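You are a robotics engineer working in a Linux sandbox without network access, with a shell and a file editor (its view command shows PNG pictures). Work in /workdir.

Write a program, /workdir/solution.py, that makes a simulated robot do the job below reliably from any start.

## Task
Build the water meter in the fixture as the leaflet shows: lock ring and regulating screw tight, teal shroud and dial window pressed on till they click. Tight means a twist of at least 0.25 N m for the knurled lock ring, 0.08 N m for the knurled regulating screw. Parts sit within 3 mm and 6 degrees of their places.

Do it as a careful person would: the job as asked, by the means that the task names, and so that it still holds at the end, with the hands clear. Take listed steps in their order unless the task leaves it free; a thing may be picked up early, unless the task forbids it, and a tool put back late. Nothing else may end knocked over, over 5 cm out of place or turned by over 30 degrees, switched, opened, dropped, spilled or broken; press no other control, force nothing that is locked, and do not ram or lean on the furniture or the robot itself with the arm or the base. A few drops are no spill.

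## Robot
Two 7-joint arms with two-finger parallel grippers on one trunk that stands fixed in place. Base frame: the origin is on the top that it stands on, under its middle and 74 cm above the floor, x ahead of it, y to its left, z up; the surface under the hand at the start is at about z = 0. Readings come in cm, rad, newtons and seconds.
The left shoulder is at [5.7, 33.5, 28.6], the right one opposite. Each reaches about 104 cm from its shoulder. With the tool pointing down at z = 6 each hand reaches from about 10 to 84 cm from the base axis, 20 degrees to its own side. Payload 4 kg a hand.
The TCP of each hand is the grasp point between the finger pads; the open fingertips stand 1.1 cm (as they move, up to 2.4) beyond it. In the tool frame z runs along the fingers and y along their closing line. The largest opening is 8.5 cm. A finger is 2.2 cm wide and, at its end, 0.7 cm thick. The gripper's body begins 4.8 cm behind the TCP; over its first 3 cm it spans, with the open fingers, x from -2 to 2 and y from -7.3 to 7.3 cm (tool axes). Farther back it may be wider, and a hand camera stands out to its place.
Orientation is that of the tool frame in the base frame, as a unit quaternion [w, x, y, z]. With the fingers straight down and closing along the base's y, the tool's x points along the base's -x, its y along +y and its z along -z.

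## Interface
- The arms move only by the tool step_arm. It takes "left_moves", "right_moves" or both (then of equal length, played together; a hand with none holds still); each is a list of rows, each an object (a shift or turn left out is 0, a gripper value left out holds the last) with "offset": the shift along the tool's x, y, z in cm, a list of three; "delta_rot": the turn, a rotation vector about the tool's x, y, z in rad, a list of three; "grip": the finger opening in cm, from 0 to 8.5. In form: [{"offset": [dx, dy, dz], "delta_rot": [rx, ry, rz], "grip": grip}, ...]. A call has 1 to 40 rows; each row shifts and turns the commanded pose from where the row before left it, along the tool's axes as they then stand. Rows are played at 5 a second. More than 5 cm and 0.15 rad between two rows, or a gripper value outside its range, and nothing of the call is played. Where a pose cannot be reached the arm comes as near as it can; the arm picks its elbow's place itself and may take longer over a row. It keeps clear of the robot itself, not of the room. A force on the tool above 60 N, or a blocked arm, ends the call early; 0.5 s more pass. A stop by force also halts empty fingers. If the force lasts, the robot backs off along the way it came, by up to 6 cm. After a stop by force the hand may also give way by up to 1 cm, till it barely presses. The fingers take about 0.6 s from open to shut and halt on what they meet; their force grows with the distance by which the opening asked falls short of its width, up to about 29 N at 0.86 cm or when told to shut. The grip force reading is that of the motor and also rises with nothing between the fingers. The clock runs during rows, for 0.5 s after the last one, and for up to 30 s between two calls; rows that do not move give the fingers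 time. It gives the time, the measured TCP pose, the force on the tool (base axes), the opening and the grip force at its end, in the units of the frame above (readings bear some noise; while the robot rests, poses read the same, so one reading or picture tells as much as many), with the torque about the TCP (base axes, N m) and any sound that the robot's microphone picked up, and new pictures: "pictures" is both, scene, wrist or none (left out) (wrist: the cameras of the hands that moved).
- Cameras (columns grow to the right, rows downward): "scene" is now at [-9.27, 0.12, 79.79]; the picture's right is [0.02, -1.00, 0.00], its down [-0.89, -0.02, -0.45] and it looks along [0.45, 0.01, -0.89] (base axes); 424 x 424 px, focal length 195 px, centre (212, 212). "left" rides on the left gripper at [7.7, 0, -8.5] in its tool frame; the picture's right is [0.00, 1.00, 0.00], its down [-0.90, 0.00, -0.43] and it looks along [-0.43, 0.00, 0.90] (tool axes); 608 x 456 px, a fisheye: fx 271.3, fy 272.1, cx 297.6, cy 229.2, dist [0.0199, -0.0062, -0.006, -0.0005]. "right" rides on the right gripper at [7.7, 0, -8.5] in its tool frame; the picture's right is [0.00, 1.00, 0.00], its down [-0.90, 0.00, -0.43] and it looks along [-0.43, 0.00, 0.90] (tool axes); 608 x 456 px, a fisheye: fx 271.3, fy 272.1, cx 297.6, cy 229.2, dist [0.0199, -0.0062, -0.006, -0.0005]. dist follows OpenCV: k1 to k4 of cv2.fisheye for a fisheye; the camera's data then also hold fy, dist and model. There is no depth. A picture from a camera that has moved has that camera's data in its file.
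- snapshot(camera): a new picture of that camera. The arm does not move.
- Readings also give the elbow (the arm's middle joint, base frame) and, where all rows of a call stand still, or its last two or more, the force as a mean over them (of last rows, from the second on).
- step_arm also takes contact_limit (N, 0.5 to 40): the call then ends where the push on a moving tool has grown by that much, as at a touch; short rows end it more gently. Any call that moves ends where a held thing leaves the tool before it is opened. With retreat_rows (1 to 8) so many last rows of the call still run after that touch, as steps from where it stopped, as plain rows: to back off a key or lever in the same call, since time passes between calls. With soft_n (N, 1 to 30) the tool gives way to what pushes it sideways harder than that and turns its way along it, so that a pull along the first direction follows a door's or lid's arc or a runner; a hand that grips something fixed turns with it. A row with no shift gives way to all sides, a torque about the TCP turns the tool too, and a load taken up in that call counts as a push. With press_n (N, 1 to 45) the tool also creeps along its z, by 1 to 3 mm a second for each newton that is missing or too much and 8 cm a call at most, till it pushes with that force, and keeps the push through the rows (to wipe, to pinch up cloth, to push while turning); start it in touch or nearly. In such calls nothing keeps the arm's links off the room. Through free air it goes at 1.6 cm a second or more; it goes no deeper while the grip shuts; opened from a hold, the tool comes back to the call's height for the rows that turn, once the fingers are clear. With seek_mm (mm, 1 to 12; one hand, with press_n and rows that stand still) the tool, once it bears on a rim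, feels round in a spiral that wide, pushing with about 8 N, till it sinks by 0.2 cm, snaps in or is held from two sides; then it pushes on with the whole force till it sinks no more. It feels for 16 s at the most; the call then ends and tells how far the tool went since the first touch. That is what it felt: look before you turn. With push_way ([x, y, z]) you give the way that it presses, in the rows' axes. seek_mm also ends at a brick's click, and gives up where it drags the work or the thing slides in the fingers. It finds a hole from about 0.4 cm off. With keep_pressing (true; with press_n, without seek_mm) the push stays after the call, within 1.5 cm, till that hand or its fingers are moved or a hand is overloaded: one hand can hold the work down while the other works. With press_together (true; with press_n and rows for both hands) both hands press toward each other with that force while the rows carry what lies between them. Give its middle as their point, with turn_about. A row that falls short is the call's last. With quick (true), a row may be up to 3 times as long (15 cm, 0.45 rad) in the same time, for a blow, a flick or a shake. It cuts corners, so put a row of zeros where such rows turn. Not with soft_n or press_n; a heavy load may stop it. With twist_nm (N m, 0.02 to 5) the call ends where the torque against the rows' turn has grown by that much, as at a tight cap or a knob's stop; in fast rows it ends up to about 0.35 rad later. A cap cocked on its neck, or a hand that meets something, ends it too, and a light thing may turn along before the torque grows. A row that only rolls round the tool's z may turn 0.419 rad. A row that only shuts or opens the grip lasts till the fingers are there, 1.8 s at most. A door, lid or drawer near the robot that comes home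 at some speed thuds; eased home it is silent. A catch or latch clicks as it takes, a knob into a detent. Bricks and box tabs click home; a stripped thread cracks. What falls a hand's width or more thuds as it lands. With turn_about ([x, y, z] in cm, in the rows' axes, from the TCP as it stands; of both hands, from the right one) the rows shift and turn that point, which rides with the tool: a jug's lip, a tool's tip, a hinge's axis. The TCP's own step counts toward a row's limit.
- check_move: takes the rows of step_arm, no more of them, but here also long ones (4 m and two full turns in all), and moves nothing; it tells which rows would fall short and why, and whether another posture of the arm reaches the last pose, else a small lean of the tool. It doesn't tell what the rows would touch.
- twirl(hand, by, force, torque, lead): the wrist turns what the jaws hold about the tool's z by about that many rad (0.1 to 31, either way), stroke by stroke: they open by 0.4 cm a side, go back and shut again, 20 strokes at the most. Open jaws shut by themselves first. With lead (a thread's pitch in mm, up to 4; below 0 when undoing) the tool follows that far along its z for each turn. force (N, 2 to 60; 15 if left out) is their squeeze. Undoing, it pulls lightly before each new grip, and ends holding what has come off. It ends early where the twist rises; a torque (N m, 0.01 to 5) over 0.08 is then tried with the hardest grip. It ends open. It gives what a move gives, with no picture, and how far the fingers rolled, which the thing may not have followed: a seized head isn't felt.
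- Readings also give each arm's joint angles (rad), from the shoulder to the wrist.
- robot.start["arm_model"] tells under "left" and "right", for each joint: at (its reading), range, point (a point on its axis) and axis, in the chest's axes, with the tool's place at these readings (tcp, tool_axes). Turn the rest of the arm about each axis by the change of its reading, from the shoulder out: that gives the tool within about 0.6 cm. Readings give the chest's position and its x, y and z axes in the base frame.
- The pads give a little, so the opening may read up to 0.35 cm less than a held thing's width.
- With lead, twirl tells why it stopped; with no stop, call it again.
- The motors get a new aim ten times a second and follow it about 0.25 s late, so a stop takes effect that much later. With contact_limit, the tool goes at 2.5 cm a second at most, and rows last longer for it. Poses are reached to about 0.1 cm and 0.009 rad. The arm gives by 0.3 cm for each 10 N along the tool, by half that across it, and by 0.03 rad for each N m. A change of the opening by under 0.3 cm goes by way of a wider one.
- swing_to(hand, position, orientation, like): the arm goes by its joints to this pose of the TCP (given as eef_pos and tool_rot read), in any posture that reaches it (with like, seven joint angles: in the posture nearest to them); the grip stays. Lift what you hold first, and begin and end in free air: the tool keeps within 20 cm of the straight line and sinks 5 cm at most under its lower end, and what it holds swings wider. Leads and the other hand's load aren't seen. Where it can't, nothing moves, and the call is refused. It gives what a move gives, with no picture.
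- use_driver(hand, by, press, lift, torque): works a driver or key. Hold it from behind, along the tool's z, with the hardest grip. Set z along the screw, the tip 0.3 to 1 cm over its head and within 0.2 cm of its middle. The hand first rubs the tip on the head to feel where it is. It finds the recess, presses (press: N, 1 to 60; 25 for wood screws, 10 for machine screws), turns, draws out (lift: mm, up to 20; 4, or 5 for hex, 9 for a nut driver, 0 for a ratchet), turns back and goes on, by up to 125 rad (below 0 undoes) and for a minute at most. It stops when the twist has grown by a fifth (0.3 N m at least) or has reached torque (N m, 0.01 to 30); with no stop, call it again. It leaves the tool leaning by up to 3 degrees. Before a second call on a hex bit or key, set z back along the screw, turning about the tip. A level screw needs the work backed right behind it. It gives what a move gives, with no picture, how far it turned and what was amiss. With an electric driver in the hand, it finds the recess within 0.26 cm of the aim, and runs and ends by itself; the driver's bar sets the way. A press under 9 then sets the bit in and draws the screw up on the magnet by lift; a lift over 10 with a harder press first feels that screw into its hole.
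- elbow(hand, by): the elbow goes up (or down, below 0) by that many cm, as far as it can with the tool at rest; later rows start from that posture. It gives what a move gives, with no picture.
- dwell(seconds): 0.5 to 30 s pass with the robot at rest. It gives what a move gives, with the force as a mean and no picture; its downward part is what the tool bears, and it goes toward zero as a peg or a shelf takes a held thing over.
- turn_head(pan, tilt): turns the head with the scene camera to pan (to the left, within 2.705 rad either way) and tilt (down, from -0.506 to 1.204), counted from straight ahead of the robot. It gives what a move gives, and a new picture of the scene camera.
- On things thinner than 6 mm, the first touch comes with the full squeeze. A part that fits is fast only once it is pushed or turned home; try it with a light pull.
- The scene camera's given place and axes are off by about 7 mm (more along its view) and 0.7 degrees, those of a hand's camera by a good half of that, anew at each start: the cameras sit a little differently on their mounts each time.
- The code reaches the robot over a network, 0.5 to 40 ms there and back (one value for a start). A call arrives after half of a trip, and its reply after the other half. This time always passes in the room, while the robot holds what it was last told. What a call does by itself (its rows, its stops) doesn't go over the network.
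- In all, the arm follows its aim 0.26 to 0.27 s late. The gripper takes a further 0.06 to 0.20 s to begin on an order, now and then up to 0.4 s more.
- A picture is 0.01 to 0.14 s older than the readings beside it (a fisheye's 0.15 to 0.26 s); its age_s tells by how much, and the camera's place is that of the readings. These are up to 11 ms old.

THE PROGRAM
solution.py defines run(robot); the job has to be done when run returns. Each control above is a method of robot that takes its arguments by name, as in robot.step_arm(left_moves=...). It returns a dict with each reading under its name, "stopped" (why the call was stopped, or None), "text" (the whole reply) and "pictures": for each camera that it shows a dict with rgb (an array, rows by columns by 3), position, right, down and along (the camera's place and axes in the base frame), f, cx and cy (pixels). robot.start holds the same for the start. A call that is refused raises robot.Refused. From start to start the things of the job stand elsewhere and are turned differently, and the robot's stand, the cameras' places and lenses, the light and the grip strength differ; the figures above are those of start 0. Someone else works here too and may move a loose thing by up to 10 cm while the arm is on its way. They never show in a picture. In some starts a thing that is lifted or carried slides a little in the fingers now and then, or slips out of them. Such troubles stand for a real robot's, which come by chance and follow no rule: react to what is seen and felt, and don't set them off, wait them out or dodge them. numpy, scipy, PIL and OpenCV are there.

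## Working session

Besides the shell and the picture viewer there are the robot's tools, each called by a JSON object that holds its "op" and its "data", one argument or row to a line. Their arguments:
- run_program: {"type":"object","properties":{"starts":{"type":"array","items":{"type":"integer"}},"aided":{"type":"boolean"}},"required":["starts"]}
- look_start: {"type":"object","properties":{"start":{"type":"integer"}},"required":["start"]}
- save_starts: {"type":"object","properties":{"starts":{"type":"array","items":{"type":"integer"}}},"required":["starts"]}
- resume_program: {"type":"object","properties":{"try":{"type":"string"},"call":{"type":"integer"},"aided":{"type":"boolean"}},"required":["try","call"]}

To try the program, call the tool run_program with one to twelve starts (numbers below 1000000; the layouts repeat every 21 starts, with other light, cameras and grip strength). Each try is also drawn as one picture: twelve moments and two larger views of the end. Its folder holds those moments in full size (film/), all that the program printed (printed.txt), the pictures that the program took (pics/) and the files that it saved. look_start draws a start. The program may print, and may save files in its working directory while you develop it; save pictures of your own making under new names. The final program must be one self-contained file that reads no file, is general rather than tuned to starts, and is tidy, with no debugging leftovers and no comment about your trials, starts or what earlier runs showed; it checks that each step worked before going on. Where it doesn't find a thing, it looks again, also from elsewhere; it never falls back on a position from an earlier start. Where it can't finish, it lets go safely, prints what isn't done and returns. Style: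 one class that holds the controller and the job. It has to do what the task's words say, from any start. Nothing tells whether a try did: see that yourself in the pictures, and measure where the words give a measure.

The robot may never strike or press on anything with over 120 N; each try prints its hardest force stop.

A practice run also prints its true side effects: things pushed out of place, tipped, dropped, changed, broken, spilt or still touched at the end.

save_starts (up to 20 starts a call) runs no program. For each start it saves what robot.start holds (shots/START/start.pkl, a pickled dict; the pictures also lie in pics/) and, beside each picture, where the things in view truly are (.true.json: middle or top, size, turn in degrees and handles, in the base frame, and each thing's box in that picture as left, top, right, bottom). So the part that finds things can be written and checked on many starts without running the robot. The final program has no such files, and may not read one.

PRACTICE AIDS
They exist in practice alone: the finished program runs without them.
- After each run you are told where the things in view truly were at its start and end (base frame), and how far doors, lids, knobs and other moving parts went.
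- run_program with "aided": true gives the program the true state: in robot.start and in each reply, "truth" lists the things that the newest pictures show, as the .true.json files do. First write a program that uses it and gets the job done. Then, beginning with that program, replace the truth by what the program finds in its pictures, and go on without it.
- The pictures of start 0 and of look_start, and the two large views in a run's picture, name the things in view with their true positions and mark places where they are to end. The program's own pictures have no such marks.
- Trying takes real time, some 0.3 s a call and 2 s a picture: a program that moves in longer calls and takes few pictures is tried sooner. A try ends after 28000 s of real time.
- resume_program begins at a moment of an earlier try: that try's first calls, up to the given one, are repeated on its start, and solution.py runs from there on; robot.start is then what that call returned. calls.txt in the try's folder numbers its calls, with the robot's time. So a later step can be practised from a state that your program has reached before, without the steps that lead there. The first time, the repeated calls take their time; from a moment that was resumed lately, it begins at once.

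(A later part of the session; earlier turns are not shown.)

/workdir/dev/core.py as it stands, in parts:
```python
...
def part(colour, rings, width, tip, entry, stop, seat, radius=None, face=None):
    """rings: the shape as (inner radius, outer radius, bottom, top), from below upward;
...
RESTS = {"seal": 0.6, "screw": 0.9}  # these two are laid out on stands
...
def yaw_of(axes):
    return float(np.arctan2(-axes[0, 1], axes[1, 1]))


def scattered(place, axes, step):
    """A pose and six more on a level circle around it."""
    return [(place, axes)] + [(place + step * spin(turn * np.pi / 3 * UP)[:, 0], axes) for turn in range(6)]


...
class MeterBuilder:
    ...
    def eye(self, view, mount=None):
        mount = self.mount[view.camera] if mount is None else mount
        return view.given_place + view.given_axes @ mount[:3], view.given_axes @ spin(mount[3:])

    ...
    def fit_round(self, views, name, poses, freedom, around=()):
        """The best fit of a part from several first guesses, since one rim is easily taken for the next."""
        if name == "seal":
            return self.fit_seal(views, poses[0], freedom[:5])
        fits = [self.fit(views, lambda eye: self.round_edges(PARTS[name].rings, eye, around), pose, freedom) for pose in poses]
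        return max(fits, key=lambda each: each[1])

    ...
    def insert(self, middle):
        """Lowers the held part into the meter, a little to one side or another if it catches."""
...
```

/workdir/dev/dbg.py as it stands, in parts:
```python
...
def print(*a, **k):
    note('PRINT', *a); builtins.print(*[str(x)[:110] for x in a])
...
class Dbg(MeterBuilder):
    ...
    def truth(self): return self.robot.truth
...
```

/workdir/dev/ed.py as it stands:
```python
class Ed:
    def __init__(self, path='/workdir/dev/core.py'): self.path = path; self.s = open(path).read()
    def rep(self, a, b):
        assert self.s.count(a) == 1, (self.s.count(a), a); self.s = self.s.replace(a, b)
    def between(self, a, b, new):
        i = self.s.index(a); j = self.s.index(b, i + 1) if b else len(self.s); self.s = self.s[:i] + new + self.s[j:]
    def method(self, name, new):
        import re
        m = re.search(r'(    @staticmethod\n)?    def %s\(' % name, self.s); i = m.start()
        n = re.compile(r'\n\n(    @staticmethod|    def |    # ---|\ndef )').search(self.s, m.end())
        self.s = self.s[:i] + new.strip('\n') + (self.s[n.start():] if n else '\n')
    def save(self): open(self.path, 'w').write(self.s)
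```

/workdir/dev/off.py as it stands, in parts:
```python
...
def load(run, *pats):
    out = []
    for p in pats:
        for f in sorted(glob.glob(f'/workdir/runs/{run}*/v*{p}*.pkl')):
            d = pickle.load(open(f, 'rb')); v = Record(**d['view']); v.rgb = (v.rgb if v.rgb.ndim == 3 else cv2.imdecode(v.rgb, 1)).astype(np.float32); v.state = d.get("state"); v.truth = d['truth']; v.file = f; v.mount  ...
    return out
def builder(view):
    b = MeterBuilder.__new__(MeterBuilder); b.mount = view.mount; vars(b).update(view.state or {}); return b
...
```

View /workdir/pics/a.png

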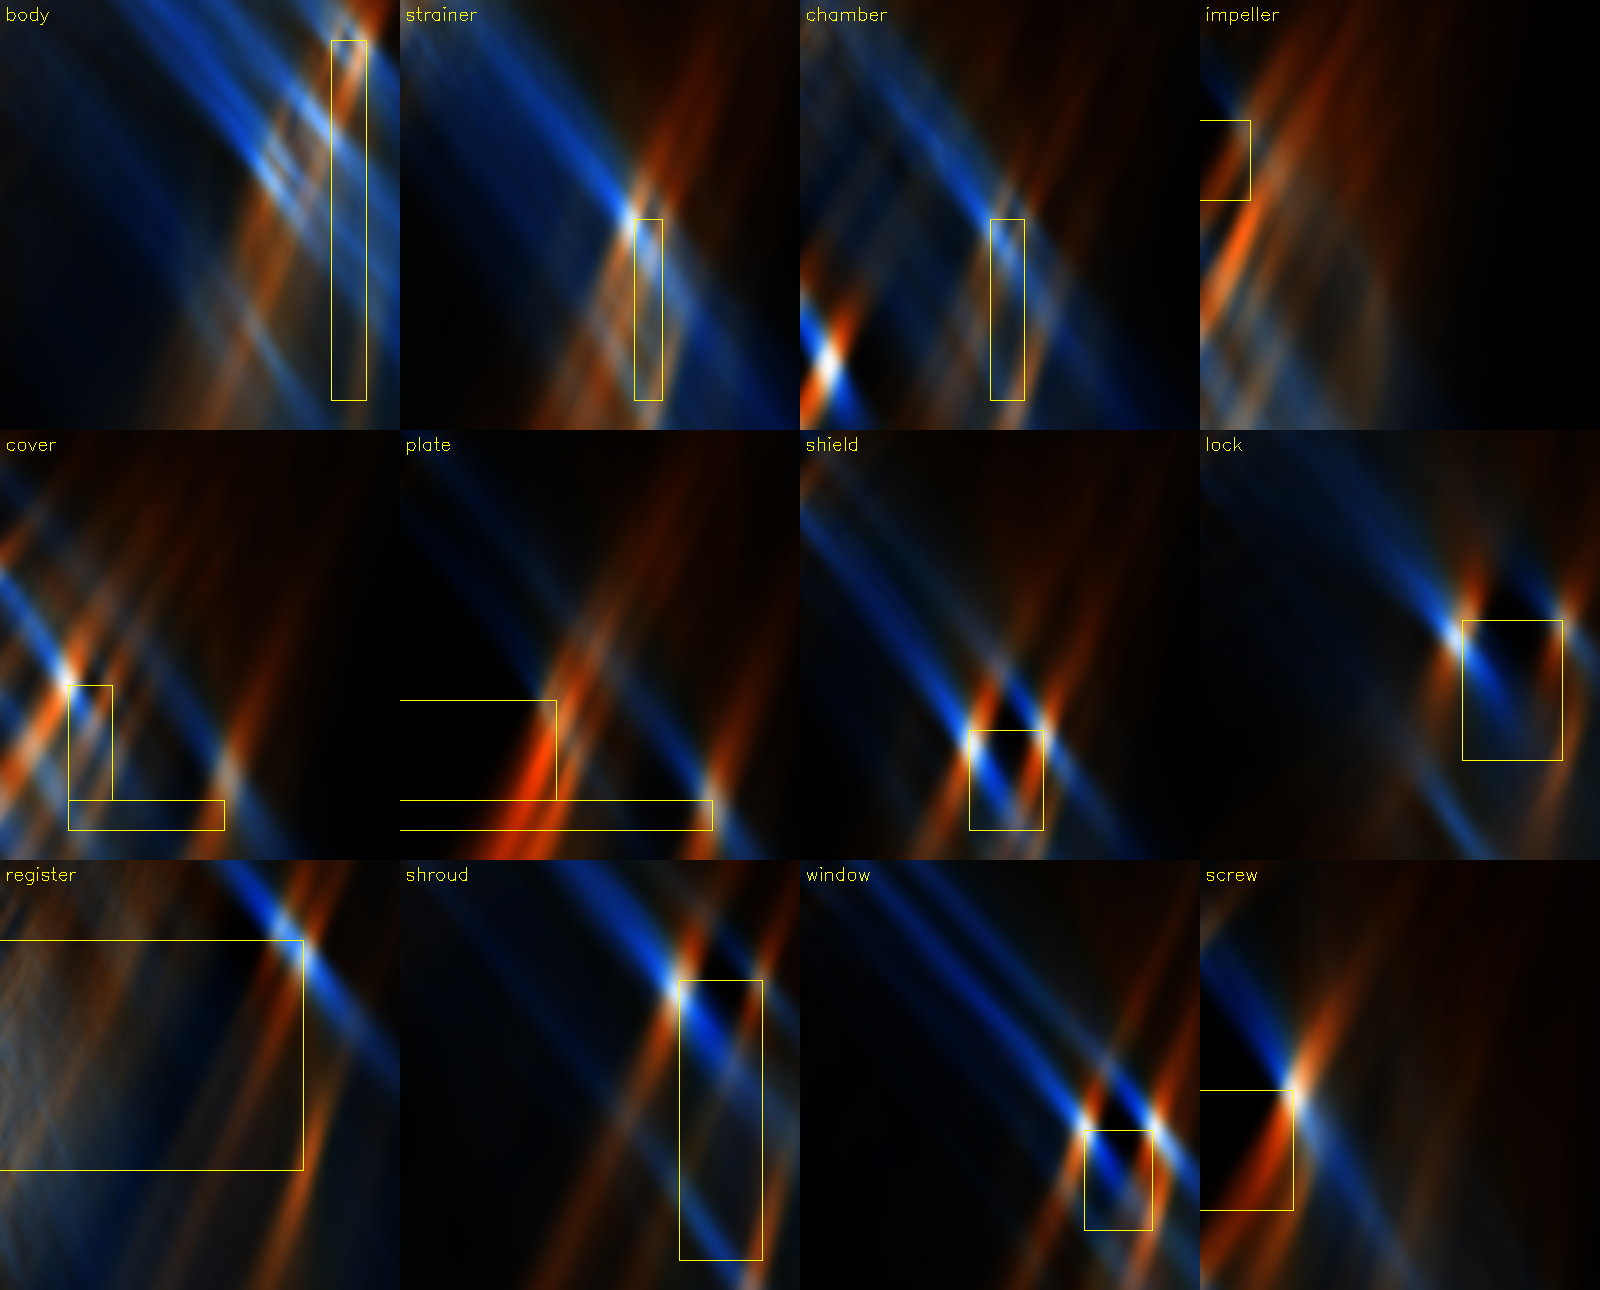

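```bash
cd /workdir; python - <<'E'
import sys; sys.path.insert(0, 'dev')
from ed import Ed
e = Ed()
e.between('def part(colour', 'RESTS = ', '''def part(colour, rings, height, width, tip, entry, stop, seat, radius=None, face=None):
    """rings: the shape as the cameras see it, each (inner radius, outer radius, bottom, top), the highest last;
    width, tip: where the fingers hold it, and how high their tips then stand over its underside;
    entry, stop, seat: the heights of its underside where it first may meet the meter, where the
    hand can take it no lower, and when it is built in; radius, face: its widest face and that one's height."""
    widest = max(rings, key=lambda ring: ring[1])
    return Record(colour=colour, rings=rings, height=height, width=width, tip=tip, entry=entry, stop=stop, seat=seat,
                  bore=widest[0], radius=radius or widest[1], face=face or widest[3])


PARTS = {
    "body": part("brass", [(2.76, 2.99, 0.1, 3.55)], 3.6, 6.05, 1.9, 3.25, 1.0, 1.0),
    "strainer": part("blue", [(1.95, 2.18, 0.05, 1.74)], 1.8, 4.4, 1.47, 3.4, 3.1, 1.5),
    "chamber": part("black", [(0, 0.32, 0.34, 0.34), (1.63, 1.88, 0.1, 1.72)], 1.8, 3.8, 1.45, 3.3, 3.0, 1.5),
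    "impeller": part("plain", [(0, 0.47, 1.75, 2.7)], 2.8, 1.0, 1.8, 3.3, 1.8, 1.8, radius=1.5, face=1.3),
    "cover": part("orange", [(0, 1.92, 0.35, 0.5), (0.62, 0.98, 0.5, 1.44)], 1.5, 2.0, 0.7, 4.6, 3.0, 3.0),
    "seal": part("red", [(2.3, 2.6, 0, 0.3)], 0.3, 5.2, -0.15, 4.6, 4.6, 3.4, face=0.15),
    "plate": part("brass", [(0, 2.57, 0.1, 0.28), (0, 1.36, 0.3, 1.2)], 1.3, 2.75, 0.55, 4.6, 3.7, 3.7),
    "shield": part("white", [(1.47, 2.04, 0.05, 0.9)], 1.0, 4.1, 0.55, 5.0, 4.05, 4.0),
    "lock": part("brass", [(2.17, 3.0, 0.75, 2.0)], 2.1, 6.0, 1.0, 5.0, 4.45, 4.0),
    "register": part("white", [(0, 2.53, 0.92, 3.06)], 3.2, 5.1, 1.8, 6.1, 5.2, 5.2),
    "shroud": part("teal", [(2.32, 2.97, 0.05, 2.7)], 2.8, 6.0, 1.2, 8.4, 6.3, 6.1),
    "window": part("white", [(2.38, 2.93, 0.48, 1.29)], 1.3, 5.8, 0.55, 8.9, 8.65, 8.53),
    "screw": part("brass", [(0, 0.85, 0.54, 1.63)], 1.7, 1.7, 0.8, 4.3, 4.1, 3.7),
}
''')
e.rep('''        circles = {(outer, top) for _, outer, _, top in rings} | {(rings[0][1], rings[0][2])}
        circles |= {(rings[-1][0], rings[-1][3])} if rings[-1][0] else set()
''', '''        circles = {circle for inner, outer, bottom, top in rings
                   for circle in ((inner, top), (outer, top), (outer, bottom)) if circle[0]}
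''')
e.rep("inner, outer, _, top = part.rings[-1]\n", "inner, outer, top = *part.rings[-1][:2], part.height\n")
e.rep('"screw": yaw_of(self.hold.axes) + np.array([0, np.pi])}', '"screw": np.array([0, np.pi]) - yaw_of(self.hold.axes.T)}')
e.save()
E
cat > dev/bias.py <<'E'
import sys, os; sys.path.insert(0,'/workdir/dev')
from off import *
runs = [os.path.basename(r) for r in sorted(glob.glob('/workdir/runs/02[4569]_*') + glob.glob('/workdir/runs/03*'))]
for name in sys.argv[1:] or PARTS:
    out = []
    for pats in (('_above', '_approach'), ('_pick',), ('_check',), ('_inspect',)):
        E = []
        for run in runs:
            for v in load(run, *[name + p for p in pats]):
                t = v.truth[name]
                if t['tilt'] > 2 or (name == 'seal' and t['tilt']): continue
                b = builder(v); c = np.array([*t['centre'][:2], t['foot_top_z'][0] if pats[0] != '_check' else t['centre'][2] - PARTS[name].height / 2])
                if pats[0] == '_inspect': c[2] = PARTS[name].seat
                elif pats[0] != '_check' and name not in RESTS: c[2] = 0
                w = (b.eye(v)[0] - c) * (1, 1, 0)
                if np.linalg.norm(w) > 12: continue
                w /= np.linalg.norm(w); ar = ()
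                if pats[0] == '_inspect' and name != 'screw': ar = [(i, o, l + PARTS[e].seat - c[2], h + PARTS[e].seat - c[2]) for e in b.built for i, o, l, h in PARTS[e].rings]
                (p, _), s = b.fit_round([v], name, scattered(c + (.05, .05, 0), np.eye(3), .3), (.5, .5, 1e-3 * (name == 'seal'), 0, 0, 0), ar)
                E.append(((p - c) @ w, np.cross(w, p - c)[2], s))
        E = np.array(E)
        if len(E): out.append(f'{pats[0][1:4]} n={len(E)} along {E[:,0].mean():+.2f}±{E[:,0].std():.2f} max {abs(E[:,:2]).max():.2f} share {E[:,2].min():.2f}/{np.median(E[:,2]):.2f}')
    print(f'{name:9s}', ' | '.join(out))
E
python dev/bias.py
```

```text
body      abo n=17 along +0.00±0.03 max 0.08 share 0.68/0.77 | pic n=5 along +0.00±0.03 max 0.05 share 0.65/0.70 | che n=4 along -0.01±0.06 max 0.09 share 0.65/0.70 | ins n=8 along +0.03±0.03 max 0.07 share 0.68/0.80
strainer  abo n=15 along -0.02±0.04 max 0.09 share 0.74/0.89 | pic n=4 along -0.04±0.04 max 0.10 share 0.68/0.70 | che n=4 along +0.02±0.03 max 0.06 share 0.56/0.61 | ins n=8 along -0.01±0.04 max 0.06 share 0.65/0.72
chamber   abo n=15 along -0.02±0.03 max 0.07 share 0.66/0.75 | pic n=4 along -0.02±0.03 max 0.07 share 0.61/0.66 | che n=4 along +0.04±0.03 max 0.09 share 0.57/0.66 | ins n=4 along +0.04±0.02 max 0.07 share 0.58/0.69
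impeller  abo n=16 along +0.02±0.05 max 0.12 share 0.60/0.72 | pic n=3 along +0.02±0.06 max 0.07 share 0.70/0.72 | che n=4 along +0.08±0.01 max 0.10 share 0.62/0.78 | ins n=6 along +0.04±0.02 max 0.10 share 0.74/0.87
cover     abo n=14 along -0.04±0.04 max 0.09 share 0.58/0.71 | pic n=3 along -0.03±0.04 max 0.08 share 0.45/0.61 | che n=3 along -0.01±0.05 max 0.08 share 0.50/0.60 | ins n=6 along +0.02±0.01 max 0.08 share 0.49/0.59
seal      abo n=6 along -0.02±0.04 max 0.08 share 1.00/1.00 | che n=1 along +0.02±0.00 max 0.03 share 0.97/0.97 | ins n=4 along +0.02±0.05 max 0.08 share 0.64/0.81
plate     abo n=13 along +0.01±0.04 max 0.11 share 0.63/0.78 | pic n=2 along +0.01±0.05 max 0.06 share 0.63/0.69 | che n=2 along +0.02±0.01 max 0.06 share 0.52/0.61 | ins n=4 along +0.02±0.05 max 0.08 share 0.56/0.71
shield    abo n=15 along +0.00±0.03 max 0.07 share 0.74/0.85 | pic n=3 along +0.02±0.05 max 0.06 share 0.79/0.80 | che n=2 along +0.03±0.05 max 0.09 share 0.77/0.77 | ins n=4 along +0.01±0.03 max 0.06 share 0.62/0.65
lock      abo n=13 along +0.01±0.03 max 0.08 share 0.69/0.77 | pic n=3 along +0.04±0.02 max 0.09 share 0.60/0.67 | che n=2 along -0.04±0.05 max 0.09 share 0.57/0.58 | ins n=4 along -0.00±0.06 max 0.09 share 0.59/0.64
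register  abo n=13 along +0.00±0.03 max 0.08 share 0.73/0.81 | pic n=2 along -0.02±0.02 max 0.04 share 0.69/0.70 | che n=3 along +0.00±0.02 max 0.08 share 0.54/0.62 | ins n=4 along +0.01±0.04 max 0.08 share 0.68/0.75
shroud    abo n=13 along -0.01±0.03 max 0.07 share 0.61/0.80 | pic n=2 along +0.00±0.02 max 0.04 share 0.69/0.75 | che n=2 along +0.00±0.03 max 0.03 share 0.70/0.72 | ins n=4 along -0.01±0.03 max 0.06 share 0.71/0.79
window    abo n=13 along -0.01±0.03 max 0.07 share 0.89/0.94 | pic n=2 along +0.00±0.00 max 0.05 share 0.79/0.79 | che n=2 along +0.01±0.00 max 0.02 share 0.73/0.74 | ins n=2 along -0.02±0.03 max 0.05 share 0.76/0.79
screw     abo n=14 along -0.02±0.02 max 0.05 share 0.61/0.73 | pic n=2 along -0.04±0.00 max 0.04 share 0.71/0.72 | che n=7 along -0.03±0.03 max 0.13 share 0.70/0.73
```

```bash
cd /workdir; ls; ls dev; wc -l dev/*.py; ls runs | tail -20
```

```text
dev
layouts.txt
pics
runs
shots
solution.py
start0
ba.py
ba2.py
ba3.py
ba4.py
bag.py
base.py
bias.py
cal0.pkl
core.py
core_v1.py
d1.py
dbg.py
e1.py
ed.py
full.py
mosaic.py
off.py
ov.py
r1.py
r2.py
r3.py
r4.py
r5.py
r6.py
r7.py
radii.py
rect.py
rz.py
sc.py
sc2.py
show.sh
st1.py
st2.py
st3.py
t1.py
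t2.py
t3.py
t4.py
t5.py
t6.py
t7.py
t8.py
t9.py
v1.py
x1.py
    89 dev/ba.py
    13 dev/ba2.py
    22 dev/ba3.py
    22 dev/ba4.py
    90 dev/bag.py
    43 dev/base.py
    23 dev/bias.py
  1243 dev/core.py
   727 dev/core_v1.py
    26 dev/d1.py
    63 dev/dbg.py
    22 dev/e1.py
    12 dev/ed.py
     6 dev/full.py
    15 dev/mosaic.py
    29 dev/off.py
    17 dev/ov.py
    11 dev/r1.py
    16 dev/r2.py
    25 dev/r3.py
    26 dev/r4.py
    30 dev/r5.py
    30 dev/r6.py
    20 dev/r7.py
    29 dev/radii.py
    15 dev/rect.py
    33 dev/rz.py
    15 dev/sc.py
    18 dev/sc2.py
    23 dev/st1.py
    20 dev/st2.py
    16 dev/st3.py
    13 dev/t1.py
    30 dev/t2.py
    31 dev/t3.py
    13 dev/t4.py
    33 dev/t5.py
    85 dev/t6.py
    30 dev/t7.py
    30 dev/t8.py
    73 dev/t9.py
    13 dev/v1.py
    10 dev/x1.py
  3150 total
022_start19
022_start5
023_start19
024_start26
024_start34
024_start40
025_start23
025_start24
025_start28
025_start30
025_start31
025_start33
025_start37
025_start39
026_start0
027_start0
028_start0
029_start21
030_start43
030_start55
```

```bash
cd /workdir; sed -n 1,420p dev/core.py
```

```text
"""Builds the dial water meter in its fixture, step by step as the leaflet shows.

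Lengths are in cm, angles in rad, forces in N. A pose is (position, rotation matrix) in the
base frame. A part's own frame has its origin at the middle of its underside and z along its axis.
"""
import re
from types import SimpleNamespace as Record

import cv2
import numpy as np
from scipy.ndimage import gaussian_filter1d
from scipy.optimize import least_squares
from scipy.spatial import ConvexHull
from scipy.spatial.transform import Rotation

UP = np.array([0.0, 0.0, 1.0])
HANDS = ("left", "right")
INWARD = {"left": -1, "right": 1}  # which way round each arm swings toward the other

UPPER_ARM, FOREARM, HAND_LENGTH = 42.1, 31.4, 31.0
HOVER = 5.0
WORK_AREA = (51, 31)  # how far from the fixture parts are looked for, along and across it
ELBOW_ROOM = 38.5  # how far behind the fixture an elbow may go
CAMERA_IN_TOOL = (7.7, 0.0, -8.5)
CAMERA_PLACE = (0.0, -3.3, -11.0)  # the same place, from the TCP, in the camera's own axes
LEAFLET, LEAFLET_LEAN = (42.0, 29.7), np.radians(26)
MAT = np.array([110, 132, 114], np.float32)  # pictures are scaled so that the mat has this colour

# How far the fingertips stand beyond the TCP, by opening.
TIP_REACH = ((0, 1, 2, 3, 4, 5, 6, 7, 8.5), (2.41, 2.43, 2.41, 2.35, 2.26, 2.1, 1.9, 1.62, 1.1))

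# The fixture: half sizes and height of its plate, and the corners of one of its four posts.
PLATE = (9.46, 4.46, 1.0)
POST = [(u, v, z) for u in (2.81, 4.61)
        for v, z in ((1.26, 1.0), (2.39, 1.0), (2.39, 3.25), (1.6, 3.25), (1.26, 2.75))]

# Red and blue against green, on a log scale.
TINTS = {"mat": (-0.17, -0.14), "plain": (0, -0.02), "brass": (0.13, -0.45), "orange": (0.48, -0.52),
         "red": (0.36, -0.08), "blue": (-0.19, 0.14), "teal": (-0.45, 0.0)}


def part(colour, rings, height, width, tip, entry, stop, seat, radius=None, face=None):
    """rings: the shape as the cameras see it, each (inner radius, outer radius, bottom, top), the highest last;
    width, tip: where the fingers hold it, and how high their tips then stand over its underside;
    entry, stop, seat: the heights of its underside where it first may meet the meter, where the
    hand can take it no lower, and when it is built in; radius, face: its widest face and that one's height."""
    widest = max(rings, key=lambda ring: ring[1])
    return Record(colour=colour, rings=rings, height=height, width=width, tip=tip, entry=entry, stop=stop, seat=seat,
                  bore=widest[0], radius=radius or widest[1], face=face or widest[3])


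PARTS = {
    "body": part("brass", [(2.76, 2.99, 0.1, 3.55)], 3.6, 6.05, 1.9, 3.25, 1.0, 1.0),
    "strainer": part("blue", [(1.95, 2.18, 0.05, 1.74)], 1.8, 4.4, 1.47, 3.4, 3.1, 1.5),
    "chamber": part("black", [(0, 0.32, 0.34, 0.34), (1.63, 1.88, 0.1, 1.72)], 1.8, 3.8, 1.45, 3.3, 3.0, 1.5),
    "impeller": part("plain", [(0, 0.47, 1.75, 2.7)], 2.8, 1.0, 1.8, 3.3, 1.8, 1.8, radius=1.5, face=1.3),
    "cover": part("orange", [(0, 1.92, 0.35, 0.5), (0.62, 0.98, 0.5, 1.44)], 1.5, 2.0, 0.7, 4.6, 3.0, 3.0),
    "seal": part("red", [(2.3, 2.6, 0, 0.3)], 0.3, 5.2, -0.15, 4.6, 4.6, 3.4, face=0.15),
    "plate": part("brass", [(0, 2.57, 0.1, 0.28), (0, 1.36, 0.3, 1.2)], 1.3, 2.75, 0.55, 4.6, 3.7, 3.7),
    "shield": part("white", [(1.47, 2.04, 0.05, 0.9)], 1.0, 4.1, 0.55, 5.0, 4.05, 4.0),
    "lock": part("brass", [(2.17, 3.0, 0.75, 2.0)], 2.1, 6.0, 1.0, 5.0, 4.45, 4.0),
    "register": part("white", [(0, 2.53, 0.92, 3.06)], 3.2, 5.1, 1.8, 6.1, 5.2, 5.2),
    "shroud": part("teal", [(2.32, 2.97, 0.05, 2.7)], 2.8, 6.0, 1.2, 8.4, 6.3, 6.1),
    "window": part("white", [(2.38, 2.93, 0.48, 1.29)], 1.3, 5.8, 0.55, 8.9, 8.65, 8.53),
    "screw": part("brass", [(0, 0.85, 0.54, 1.63)], 1.7, 1.7, 0.8, 4.3, 4.1, 3.7),
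}
RESTS = {"seal": 0.6, "screw": 0.9}  # these two are laid out on stands
RAIL, HOLDER = (4.3, 1.4, 0.8), (2.7, 1.4, 0.9)  # the stands' half sizes and heights
BOSS, BOSS_PLACE = [(0.48, 0.85, 2.8, 3.3)], (-6.1, 0, 0)  # the screw's boss on the body
SEAL_RADIUS = 2.45
THREADED, SNAPPED = ("lock", "screw"), ("shroud", "window")
SCREW_STROKE = 1.2  # a wider turn would swing the fingers against the meter
NUDGES = [(0, 0), (0, 0), (0.08, 0), (-0.08, 0), (0, 0.08), (0, -0.08)]
SLIDING = (0.5, 0.5, 0, 0, 0, 0)  # the freedom of a thing that stands on the bench


def spin(rotvec):
    return Rotation.from_rotvec(rotvec).as_matrix()


def rotvec(matrix):
    return Rotation.from_matrix(matrix).as_rotvec()


def pointing_down(yaw, lean=0.0):
    """The tool's axes, its camera looking toward yaw; lean > 0 swings the fingers that way."""
    return spin(yaw * UP) @ spin([0, -lean, 0]) @ np.diag([-1.0, 1.0, -1.0])


def tip_reach(width):
    return float(np.interp(width, *TIP_REACH))


def wrap(angle):
    return (angle + np.pi) % (2 * np.pi) - np.pi


def tilt_of(axes):
    return float(np.arccos(np.clip(axes[2, 2], -1, 1)))


def yaw_of(axes):
    return float(np.arctan2(-axes[0, 1], axes[1, 1]))


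def scattered(place, axes, step):
    """A pose and six more on a level circle around it."""
    return [(place, axes)] + [(place + step * spin(turn * np.pi / 3 * UP)[:, 0], axes) for turn in range(6)]


def tint(rgb):
    """Red and blue against green, whatever the brightness."""
    light = np.log(rgb + 8)
    return light[..., ::2] - light[..., 1:2]


def likeness(rgb, colour, spread):
    return np.exp(-((tint(rgb) - tint(np.array(colour, np.float32))) ** 2).sum(-1) / spread ** 2)


class Trouble(Exception):
    """A step did not work out."""


class MeterBuilder:
    def __init__(self, robot):
        self.robot = robot
        self.now = robot.start
        self.aim = {hand: self.pose(hand) for hand in HANDS}
        self.mount = {camera: np.zeros(6) for camera in HANDS + ("scene",)}
        self.fixture = self.leaflet = self.bench = self.meter = self.boss = self.active = self.hold = None
        self.loose, self.stands, self.built, self.heard, self.tower = {}, {}, [], [], 0.0

    def log(self, *words):
        pass

    # ------------------------------------------------------------------ moving

    def call(self, control, **arguments):
        """Gives the robot an order, keeps its readings and what it heard, and returns why it stopped."""
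        self.now = getattr(self.robot, control)(**arguments)
        self.heard += re.findall(r"snap|click|pop|crack", " ".join(re.findall(r"heard:.*", self.now["text"])))
        return self.now["stopped"]

    def pose(self, hand):
        w, x, y, z = self.now[hand + "_tool_rot"]
        return np.array(self.now[hand + "_eef_pos"], float), Rotation.from_quat([x, y, z, w]).as_matrix()

    def width(self, hand):
        return self.now[hand + "_width"]

    def rows(self, start, goals, stride):
        """The rows that lead from a pose along straight lines through the goal poses."""
        rows, (place, axes) = [], start
        for goal_place, goal_axes in goals:
            shift, turn = goal_place - place, rotvec(axes.T @ goal_axes)
            count = int(np.ceil(max(np.linalg.norm(shift) / stride, np.linalg.norm(turn) / 0.14, 0.1)))
            for i in range(count):
                offset = (axes @ spin(turn * i / count)).T @ shift / count
                rows.append({"offset": offset.tolist(), "delta_rot": (turn / count).tolist()})
            place, axes = goal_place, goal_axes
        return rows

    def play(self, hand, rows, **options):
        return self.call("step_arm", **{hand + "_moves": rows}, **options)

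    def move(self, hand, *goals, stride=4.0, **options):
        """Goes through the goal poses; returns why the move was stopped, or None."""
        rows, stopped = self.rows(self.aim[hand], goals, stride), None
        while rows and not stopped:
            stopped, rows = self.play(hand, rows[:40], **options), rows[40:]
        place, axes = self.pose(hand)
        miss, twist = place - goals[-1][0], rotvec(axes @ goals[-1][1].T)
        if stopped or np.linalg.norm(miss) > 0.5 or np.linalg.norm(twist) > 0.04:
            self.aim[hand] = place, axes
        else:
            self.aim[hand] = goals[-1][0] + 0.4 * miss, spin(0.3 * twist) @ goals[-1][1]
        self.log("move", hand, goals[-1][0], "miss", miss, twist * 100, "F", self.now[hand + "_force"], stopped)
        return stopped

    def grip(self, hand, width):
        self.play(hand, [{"grip": float(np.clip(width, 0, 8.5))}])

    # ------------------------------------------------------------------ pictures

    def view(self, camera, picture):
        """A picture with its camera's model and, for a hand's camera, the state of that hand."""
        view = Record(camera=camera, rgb=picture["rgb"].astype(np.float32), f=picture["f"],
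                      fy=picture.get("fy", picture["f"]), centre=np.array([picture["cx"], picture["cy"]]),
                      dist=picture.get("dist"), given_place=np.array(picture["position"], float),
                      given_axes=np.array([picture[k] for k in ("right", "down", "along")], float).T)
        view.mat, pixels = MAT, view.rgb[::4, ::4].reshape(-1, 3)
        for spread in (0.17, 0.1):
            view.mat = np.median(np.vstack([pixels[likeness(pixels, view.mat, spread) > 0.5], view.mat]), axis=0)
        if camera in HANDS:
            view.tool, view.opening = self.pose(camera), self.width(camera)
            view.given_place = view.tool[0] + view.given_axes @ CAMERA_PLACE
        return view

    def look(self, camera):
        """A new picture, taken once the arm has come to rest."""
        self.call("dwell", seconds=0.5)
        return self.view(camera, self.robot.snapshot(camera=camera)["pictures"][camera])

    def eye(self, view, mount=None):
        mount = self.mount[view.camera] if mount is None else mount
        return view.given_place + view.given_axes @ mount[:3], view.given_axes @ spin(mount[3:])

    def project(self, view, points, mount=None):
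        place, axes = self.eye(view, mount)
        local = (points - place) @ axes
        radius = np.maximum(np.hypot(local[..., 0], local[..., 1]), 1e-9)
        angle = np.arctan2(radius, local[..., 2])
        if view.dist is None:
            spread = np.tan(np.minimum(angle, 1.4))
        else:
            spread = angle * (1 + angle ** 2 * np.polyval(view.dist[::-1], np.minimum(angle, 1.3) ** 2))
        return view.centre + local[..., :2] * (spread / radius)[..., None] * (view.f, view.fy)

    @staticmethod
    def sample(image, pixels):
        pixels = pixels.astype(np.float32)
        return cv2.remap(image, pixels[..., 0], pixels[..., 1], cv2.INTER_LINEAR)

    def in_sight(self, view, points):
        """Which points lie inside the picture and aren't hidden by the camera's own fingers."""
        pixels = self.project(view, points)
        height, width = view.rgb.shape[:2]
        seen = ((pixels > 5) & (pixels < (width - 6, height - 6))).all(-1)
        if view.camera in HANDS:
            seen &= np.linalg.norm(pixels - view.centre, axis=-1) < 285
            place, axes = view.tool
            eye, local = (self.eye(view)[0] - place) @ axes, (points - place) @ axes
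            tip, gap = tip_reach(view.opening), view.opening / 2
            for side in (-1, 1):
                for near, far, front, half in ((gap - 0.04, gap + 0.8, tip + 0.08, 1.2),
                                               (gap + 0.3, gap + 1.6, tip - 0.55, 1.2),
                                               (0.0, 7.3, -4.6, 2.2),
                                               (gap - 0.6, gap + 3.0, tip - 3.6, 1.9)):
                    low, high = (-half, min(side * near, side * far), -9), (half, max(side * near, side * far), front)
                    ends = (np.array([low, high]) - eye) / (local - eye + 1e-9)[..., None, :]
                    seen &= ends.min(-2).max(-1) > np.minimum(ends.max(-2).min(-1), 1)
        return seen

    # ------------------------------------------------------------------ finding things

    def ground(self, views, centre, half, pitch, height):
        """A map of a level square, each place taken from the views that look down on it most steeply."""
        def grid(count, step):
            steps = (np.arange(count) - (count - 1) / 2) * step
            return np.stack(np.broadcast_arrays(centre[0] + steps[:, None], centre[1] + steps, height), -1)

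        count = int(half / pitch / 2)
        coarse, image, total = grid(count, 4 * pitch), 1e-9 * MAT, 1e-9
        for view in views:
            way = self.eye(view)[0] - coarse
            seen = cv2.erode(self.in_sight(view, coarse).astype(np.float32), np.ones((2, 2)))
            weight = seen * np.maximum(way[..., 2] / np.linalg.norm(way, axis=2), 0.45) ** 12
            pixels, weight = (cv2.resize(a.astype(np.float32), None, fx=4, fy=4)
                              for a in (self.project(view, coarse), weight))
            image, total = image + weight[..., None] * self.sample(view.rgb, pixels) * MAT / view.mat, total + weight
        image, seen = (image / total[..., None]).astype(np.float32), (total > 2e-5).astype(np.float32)
        sparse = image[::4, ::4]
        bare = (likeness(sparse, MAT, 0.1) * seen[::4, ::4])[..., None]
        shade = cv2.GaussianBlur(np.dstack([sparse / MAT * bare, bare]), (0, 0), 1.2 / pitch) + 0.02
        image /= cv2.resize(shade[..., :3] / shade[..., 3:], None, fx=4, fy=4)
        return Record(points=grid(4 * count, pitch), rgb=image, seen=seen, pitch=pitch, mat=likeness(image, MAT, 0.14))

    @staticmethod
    def average(ground, layer, mask):
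        """The mean of a map's layer under a mask, for every place of the mask."""
        mask = mask.astype(np.float32)
        total = cv2.filter2D(layer.astype(np.float32) * ground.seen, -1, mask, borderType=cv2.BORDER_CONSTANT)
        seen = cv2.filter2D(ground.seen, -1, np.abs(mask), borderType=cv2.BORDER_CONSTANT)
        return total / np.maximum(seen, 0.7 * np.abs(mask).sum())

    def search(self, ground, pattern, size, yaws):
        """Slides and turns a pattern of (layer, mask) pairs over a map; gives the best score and its pose."""
        steps = np.arange(-int(size / ground.pitch), int(size / ground.pitch) + 1) * ground.pitch
        x, y = np.meshgrid(steps, steps, indexing="ij")
        found = []
        for yaw in yaws:
            pairs = pattern(x * np.cos(yaw) + y * np.sin(yaw), y * np.cos(yaw) - x * np.sin(yaw))
            score = np.prod([np.maximum(self.average(ground, *pair), 0) for pair in pairs], axis=0)
            best = np.unravel_index(score.argmax(), score.shape)
            found.append((float(score[best]), (ground.points[best] * (1, 1, 0), spin(yaw * UP))))
        return max(found, key=lambda each: each[0])

    @staticmethod
    def coloured(ground, colour):
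        """How surely each place of a map has a colour."""
        shade, light = tint(ground.rgb), ground.rgb.max(2) / MAT[1]
        odds = {name: np.exp(-50 * ((shade - np.float32(each)) ** 2).sum(2).clip(0, 1.2)) for name, each in TINTS.items()}
        share = odds.get(colour, odds["plain"]) / sum(odds.values())
        if colour == "black":
            return share * np.clip(2.5 - 3 * light, 0, 1)
        return share * np.clip(3 * light - 2.4, 0, 1) if colour == "white" else share

    def round_score(self, ground, name):
        """How well each place of a map suits the middle of a part's widest face."""
        part = PARTS[name]
        inner, outer = part.bore, part.radius
        steps = np.arange(-int((outer + 2) / ground.pitch), int((outer + 2) / ground.pitch) + 1) * ground.pitch
        radius, angle = np.hypot(steps[:, None], steps), np.arctan2(steps, steps[:, None])
        light = cv2.GaussianBlur(np.log(ground.rgb + 8), (0, 0), 0.8)
        dx, dy = (np.gradient(light, ground.pitch, axis=axis) for axis in (0, 1))
        strength = (dx ** 2 + dy ** 2).sum(2) + 0.15
        ways = (dx ** 2 - dy ** 2).sum(2) / strength, 2 * (dx * dy).sum(2) / strength
        colour = self.coloured(ground, part.colour)

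        def within(layer, low, high):
            return self.average(ground, layer, (radius >= low) & (radius < high))

        def circling(low, high):
            """1 where the edges in this band run round the middle, -1 where they are spokes."""
            band = (radius >= low) & (radius < high)
            return sum(self.average(ground, way, band * turn(2 * angle)) for way, turn in zip(ways, (np.cos, np.sin))) * 2 / np.pi

        if name == "impeller":
            terms = [-1.5 * circling(0.7, 1.4), 1.5 * within(colour, 0, 1.2), 3 * within(ground.mat, 1.8, 2.3) - 1.4]
        elif name == "seal":
            terms = [2 * within(colour, 2.2, 2.7), within(1 - colour, 0, 1.8), within(1 - colour, 3.0, 3.5)]
        else:
            hollow = inner > 1.4 and name not in ("body", "chamber")
            terms = [circling(outer - 0.12, outer + 0.12), within(colour, inner * hollow, outer - 0.05),
                     1.6 * within(1 - colour, outer + 0.3, outer + 0.9)]
            terms += [1.5 * within(1 - colour, 0, inner - 0.3), 1.3 * circling(inner - 0.12, inner + 0.12)] if hollow else []
        return np.prod(np.clip(terms + [2.5 * within(ground.mat, outer + 0.6, outer + 2)], 0, 1), axis=0)

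    def find_fixture(self, ground, yaws):
        """A white plate with four dark posts and the mat all round."""
        white = (1 - ground.mat) * np.clip(3 * ground.rgb.min(2) / MAT[1] - 2.5, 0, 1)

        def pattern(u, v):
            outside = np.maximum(abs(u) - PLATE[0], abs(v) - PLATE[1])
            post = (abs(abs(u) - 3.7) < 0.9) & (abs(abs(v) - 1.8) < 0.6)
            border = np.clip(outside - 0.2, 0, 0.5) * (outside < 1.8)
            return [(white, np.clip(-outside, 0, 0.5) * (outside > -1.5)), (1 - white * (ground.rgb.min(2) > 150), post)] + [
                (ground.mat, border * (side * v > PLATE[1])) for side in (-1, 1)] + [(ground.mat, border * (abs(v) < PLATE[1]))]
        return self.search(ground, pattern, 13, yaws)

    def find_leaflet(self, ground, yaws):
        """Its lower edge: paper behind it, the mat before it and beyond both of its ends."""
        mat, half = ground.mat, LEAFLET[0] / 2
        paper = (1 - mat) * np.clip(4 * ground.rgb[..., 0] / MAT[0] - 3, 0, 1)

        def pattern(u, v):
            return [(mat, np.clip(-v, 0, 0.5) * (v > -2) * (abs(u) < half)),
                    (paper, np.clip(v, 0, 0.5) * (v < 1.5) * (abs(u) < half)),
                    (1 - mat, (abs(v - 4) < 2) & (abs(u) < half - 3))] + [
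                    (mat, (abs(u - side * (half + 2)) < 1.5) & (abs(v - 0.7) < 0.7)) for side in (-1, 1)]
        return self.search(ground, pattern, half + 4, yaws)

    def part_map(self, views, name, centre, half, pitch):
        """Places on the bench, and how well each suits a part."""
        ground = self.ground(views, centre, half, pitch, PARTS[name].face + RESTS.get(name, 0))
        places, score = ground.points * (1, 1, 0), self.round_score(ground, name)
        u, v, _ = np.moveaxis((places - self.leaflet[0]) @ self.leaflet[1], -1, 0)
        score[(abs(u) < LEAFLET[0] / 2 + 2) & (v > 0)] = 0
        u, v, _ = np.moveaxis((places - self.fixture[0]) @ self.fixture[1], -1, 0)
        score[(abs(u) < PLATE[0]) & (abs(v) < PLATE[1]) | (abs(v) > WORK_AREA[1])] = 0
        return places[score > 0.1], score[score > 0.1]

    def best_place(self, name, places, score):
        """The best score and place that no other part claims, and the best score elsewhere."""
        for other, (place, _) in self.loose.items():
            score = score * (other == name or np.hypot(*(places - place)[:, :2].T) > PARTS[other].radius + 0.5)
        if not score.any():
            return 0, None, 0
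        place = places[score.argmax()]
        return score.max(), place, (score * (np.linalg.norm(places - place, axis=1) > 2.5)).max()

    def take_stock(self, views):
        """Finds the parts that aren't built in yet, the surest first, and the two stands."""
        maps = {name: self.part_map(views, name, self.fixture[0], WORK_AREA[0], 0.15) for name in PARTS if name not in self.built}
        self.loose = {}
        while maps:
            found = {name: self.best_place(name, *each) for name, each in maps.items()}
            name = max(found, key=lambda each: found[each][0] / (found[each][2] + 0.1))
            self.log("stock", name, *found[name])
            if found[name][0] > 0.2:
                self.loose[name] = self.locate(views, name, found[name][1])[0]
            del maps[name]
        if "screw" in self.loose and "screw" not in self.stands:
            self.stands["screw"] = (self.loose["screw"][0] * (1, 1, 0), self.fixture[1]), HOLDER
        if "seal" in self.loose:
            self.find_rail(views, self.loose["seal"][0])

    def find_rail(self, views, near):
        """A grey bar with the mat on both sides and at both ends."""
        ground = self.ground(views, near, 14, 0.1, RAIL[2])

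        def pattern(u, v):
            outside = np.maximum(abs(u) - RAIL[0], abs(v) - RAIL[1])
            border = (outside > 0) * np.clip(0.8 - outside, 0, 1)
            return [(1 - ground.mat, outside < 0), (1 - ground.mat, (outside < 0) * np.clip(0.5 + outside, 0, 1)),
                    (ground.mat, border * (abs(v) < RAIL[1])), (ground.mat, border * (abs(u) < RAIL[0]))]
        score, pose = self.search(ground, pattern, 5.5, [yaw_of(self.fixture[1])])
        self.log("rail", score, pose[0])
        if score > 0.22:
            self.stands["seal"] = pose, RAIL

    @staticmethod
    def best_turn(ground, place, layer, mask):
        """The axes about a place that bring the most of a map's layer under a mask."""
        x, y, _ = np.moveaxis(ground.points - place, -1, 0)
        yaws = np.radians(np.arange(0, 360, 2))
        sums = [(layer * ground.seen * mask(x * np.cos(yaw) + y * np.sin(yaw), y * np.cos(yaw) - x * np.sin(yaw))).sum()
                for yaw in yaws]
        return spin(yaws[np.argmax(sums)] * UP)

    def body_axes(self, views, place):
        """The pipe gives the body's direction but for half a turn; the boss on one end settles it."""
        ground = self.ground(views, place, 9, 0.125, place[2] + 2.0)
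        axes = self.best_turn(ground, place, self.coloured(ground, "brass"),
                              lambda u, v: (abs(abs(u) - 6) < 2.3) * np.clip(1.8 - abs(v), 0, 1))
        ends = [self.fit_boss(views, place + side * axes @ BOSS_PLACE) for side in (1, -1)]
        self.log("boss ends", [round(end[1], 2) for end in ends])
        way = place - max(ends, key=lambda end: end[1])[0]
        return spin(np.arctan2(way[1], way[0]) * UP)
```

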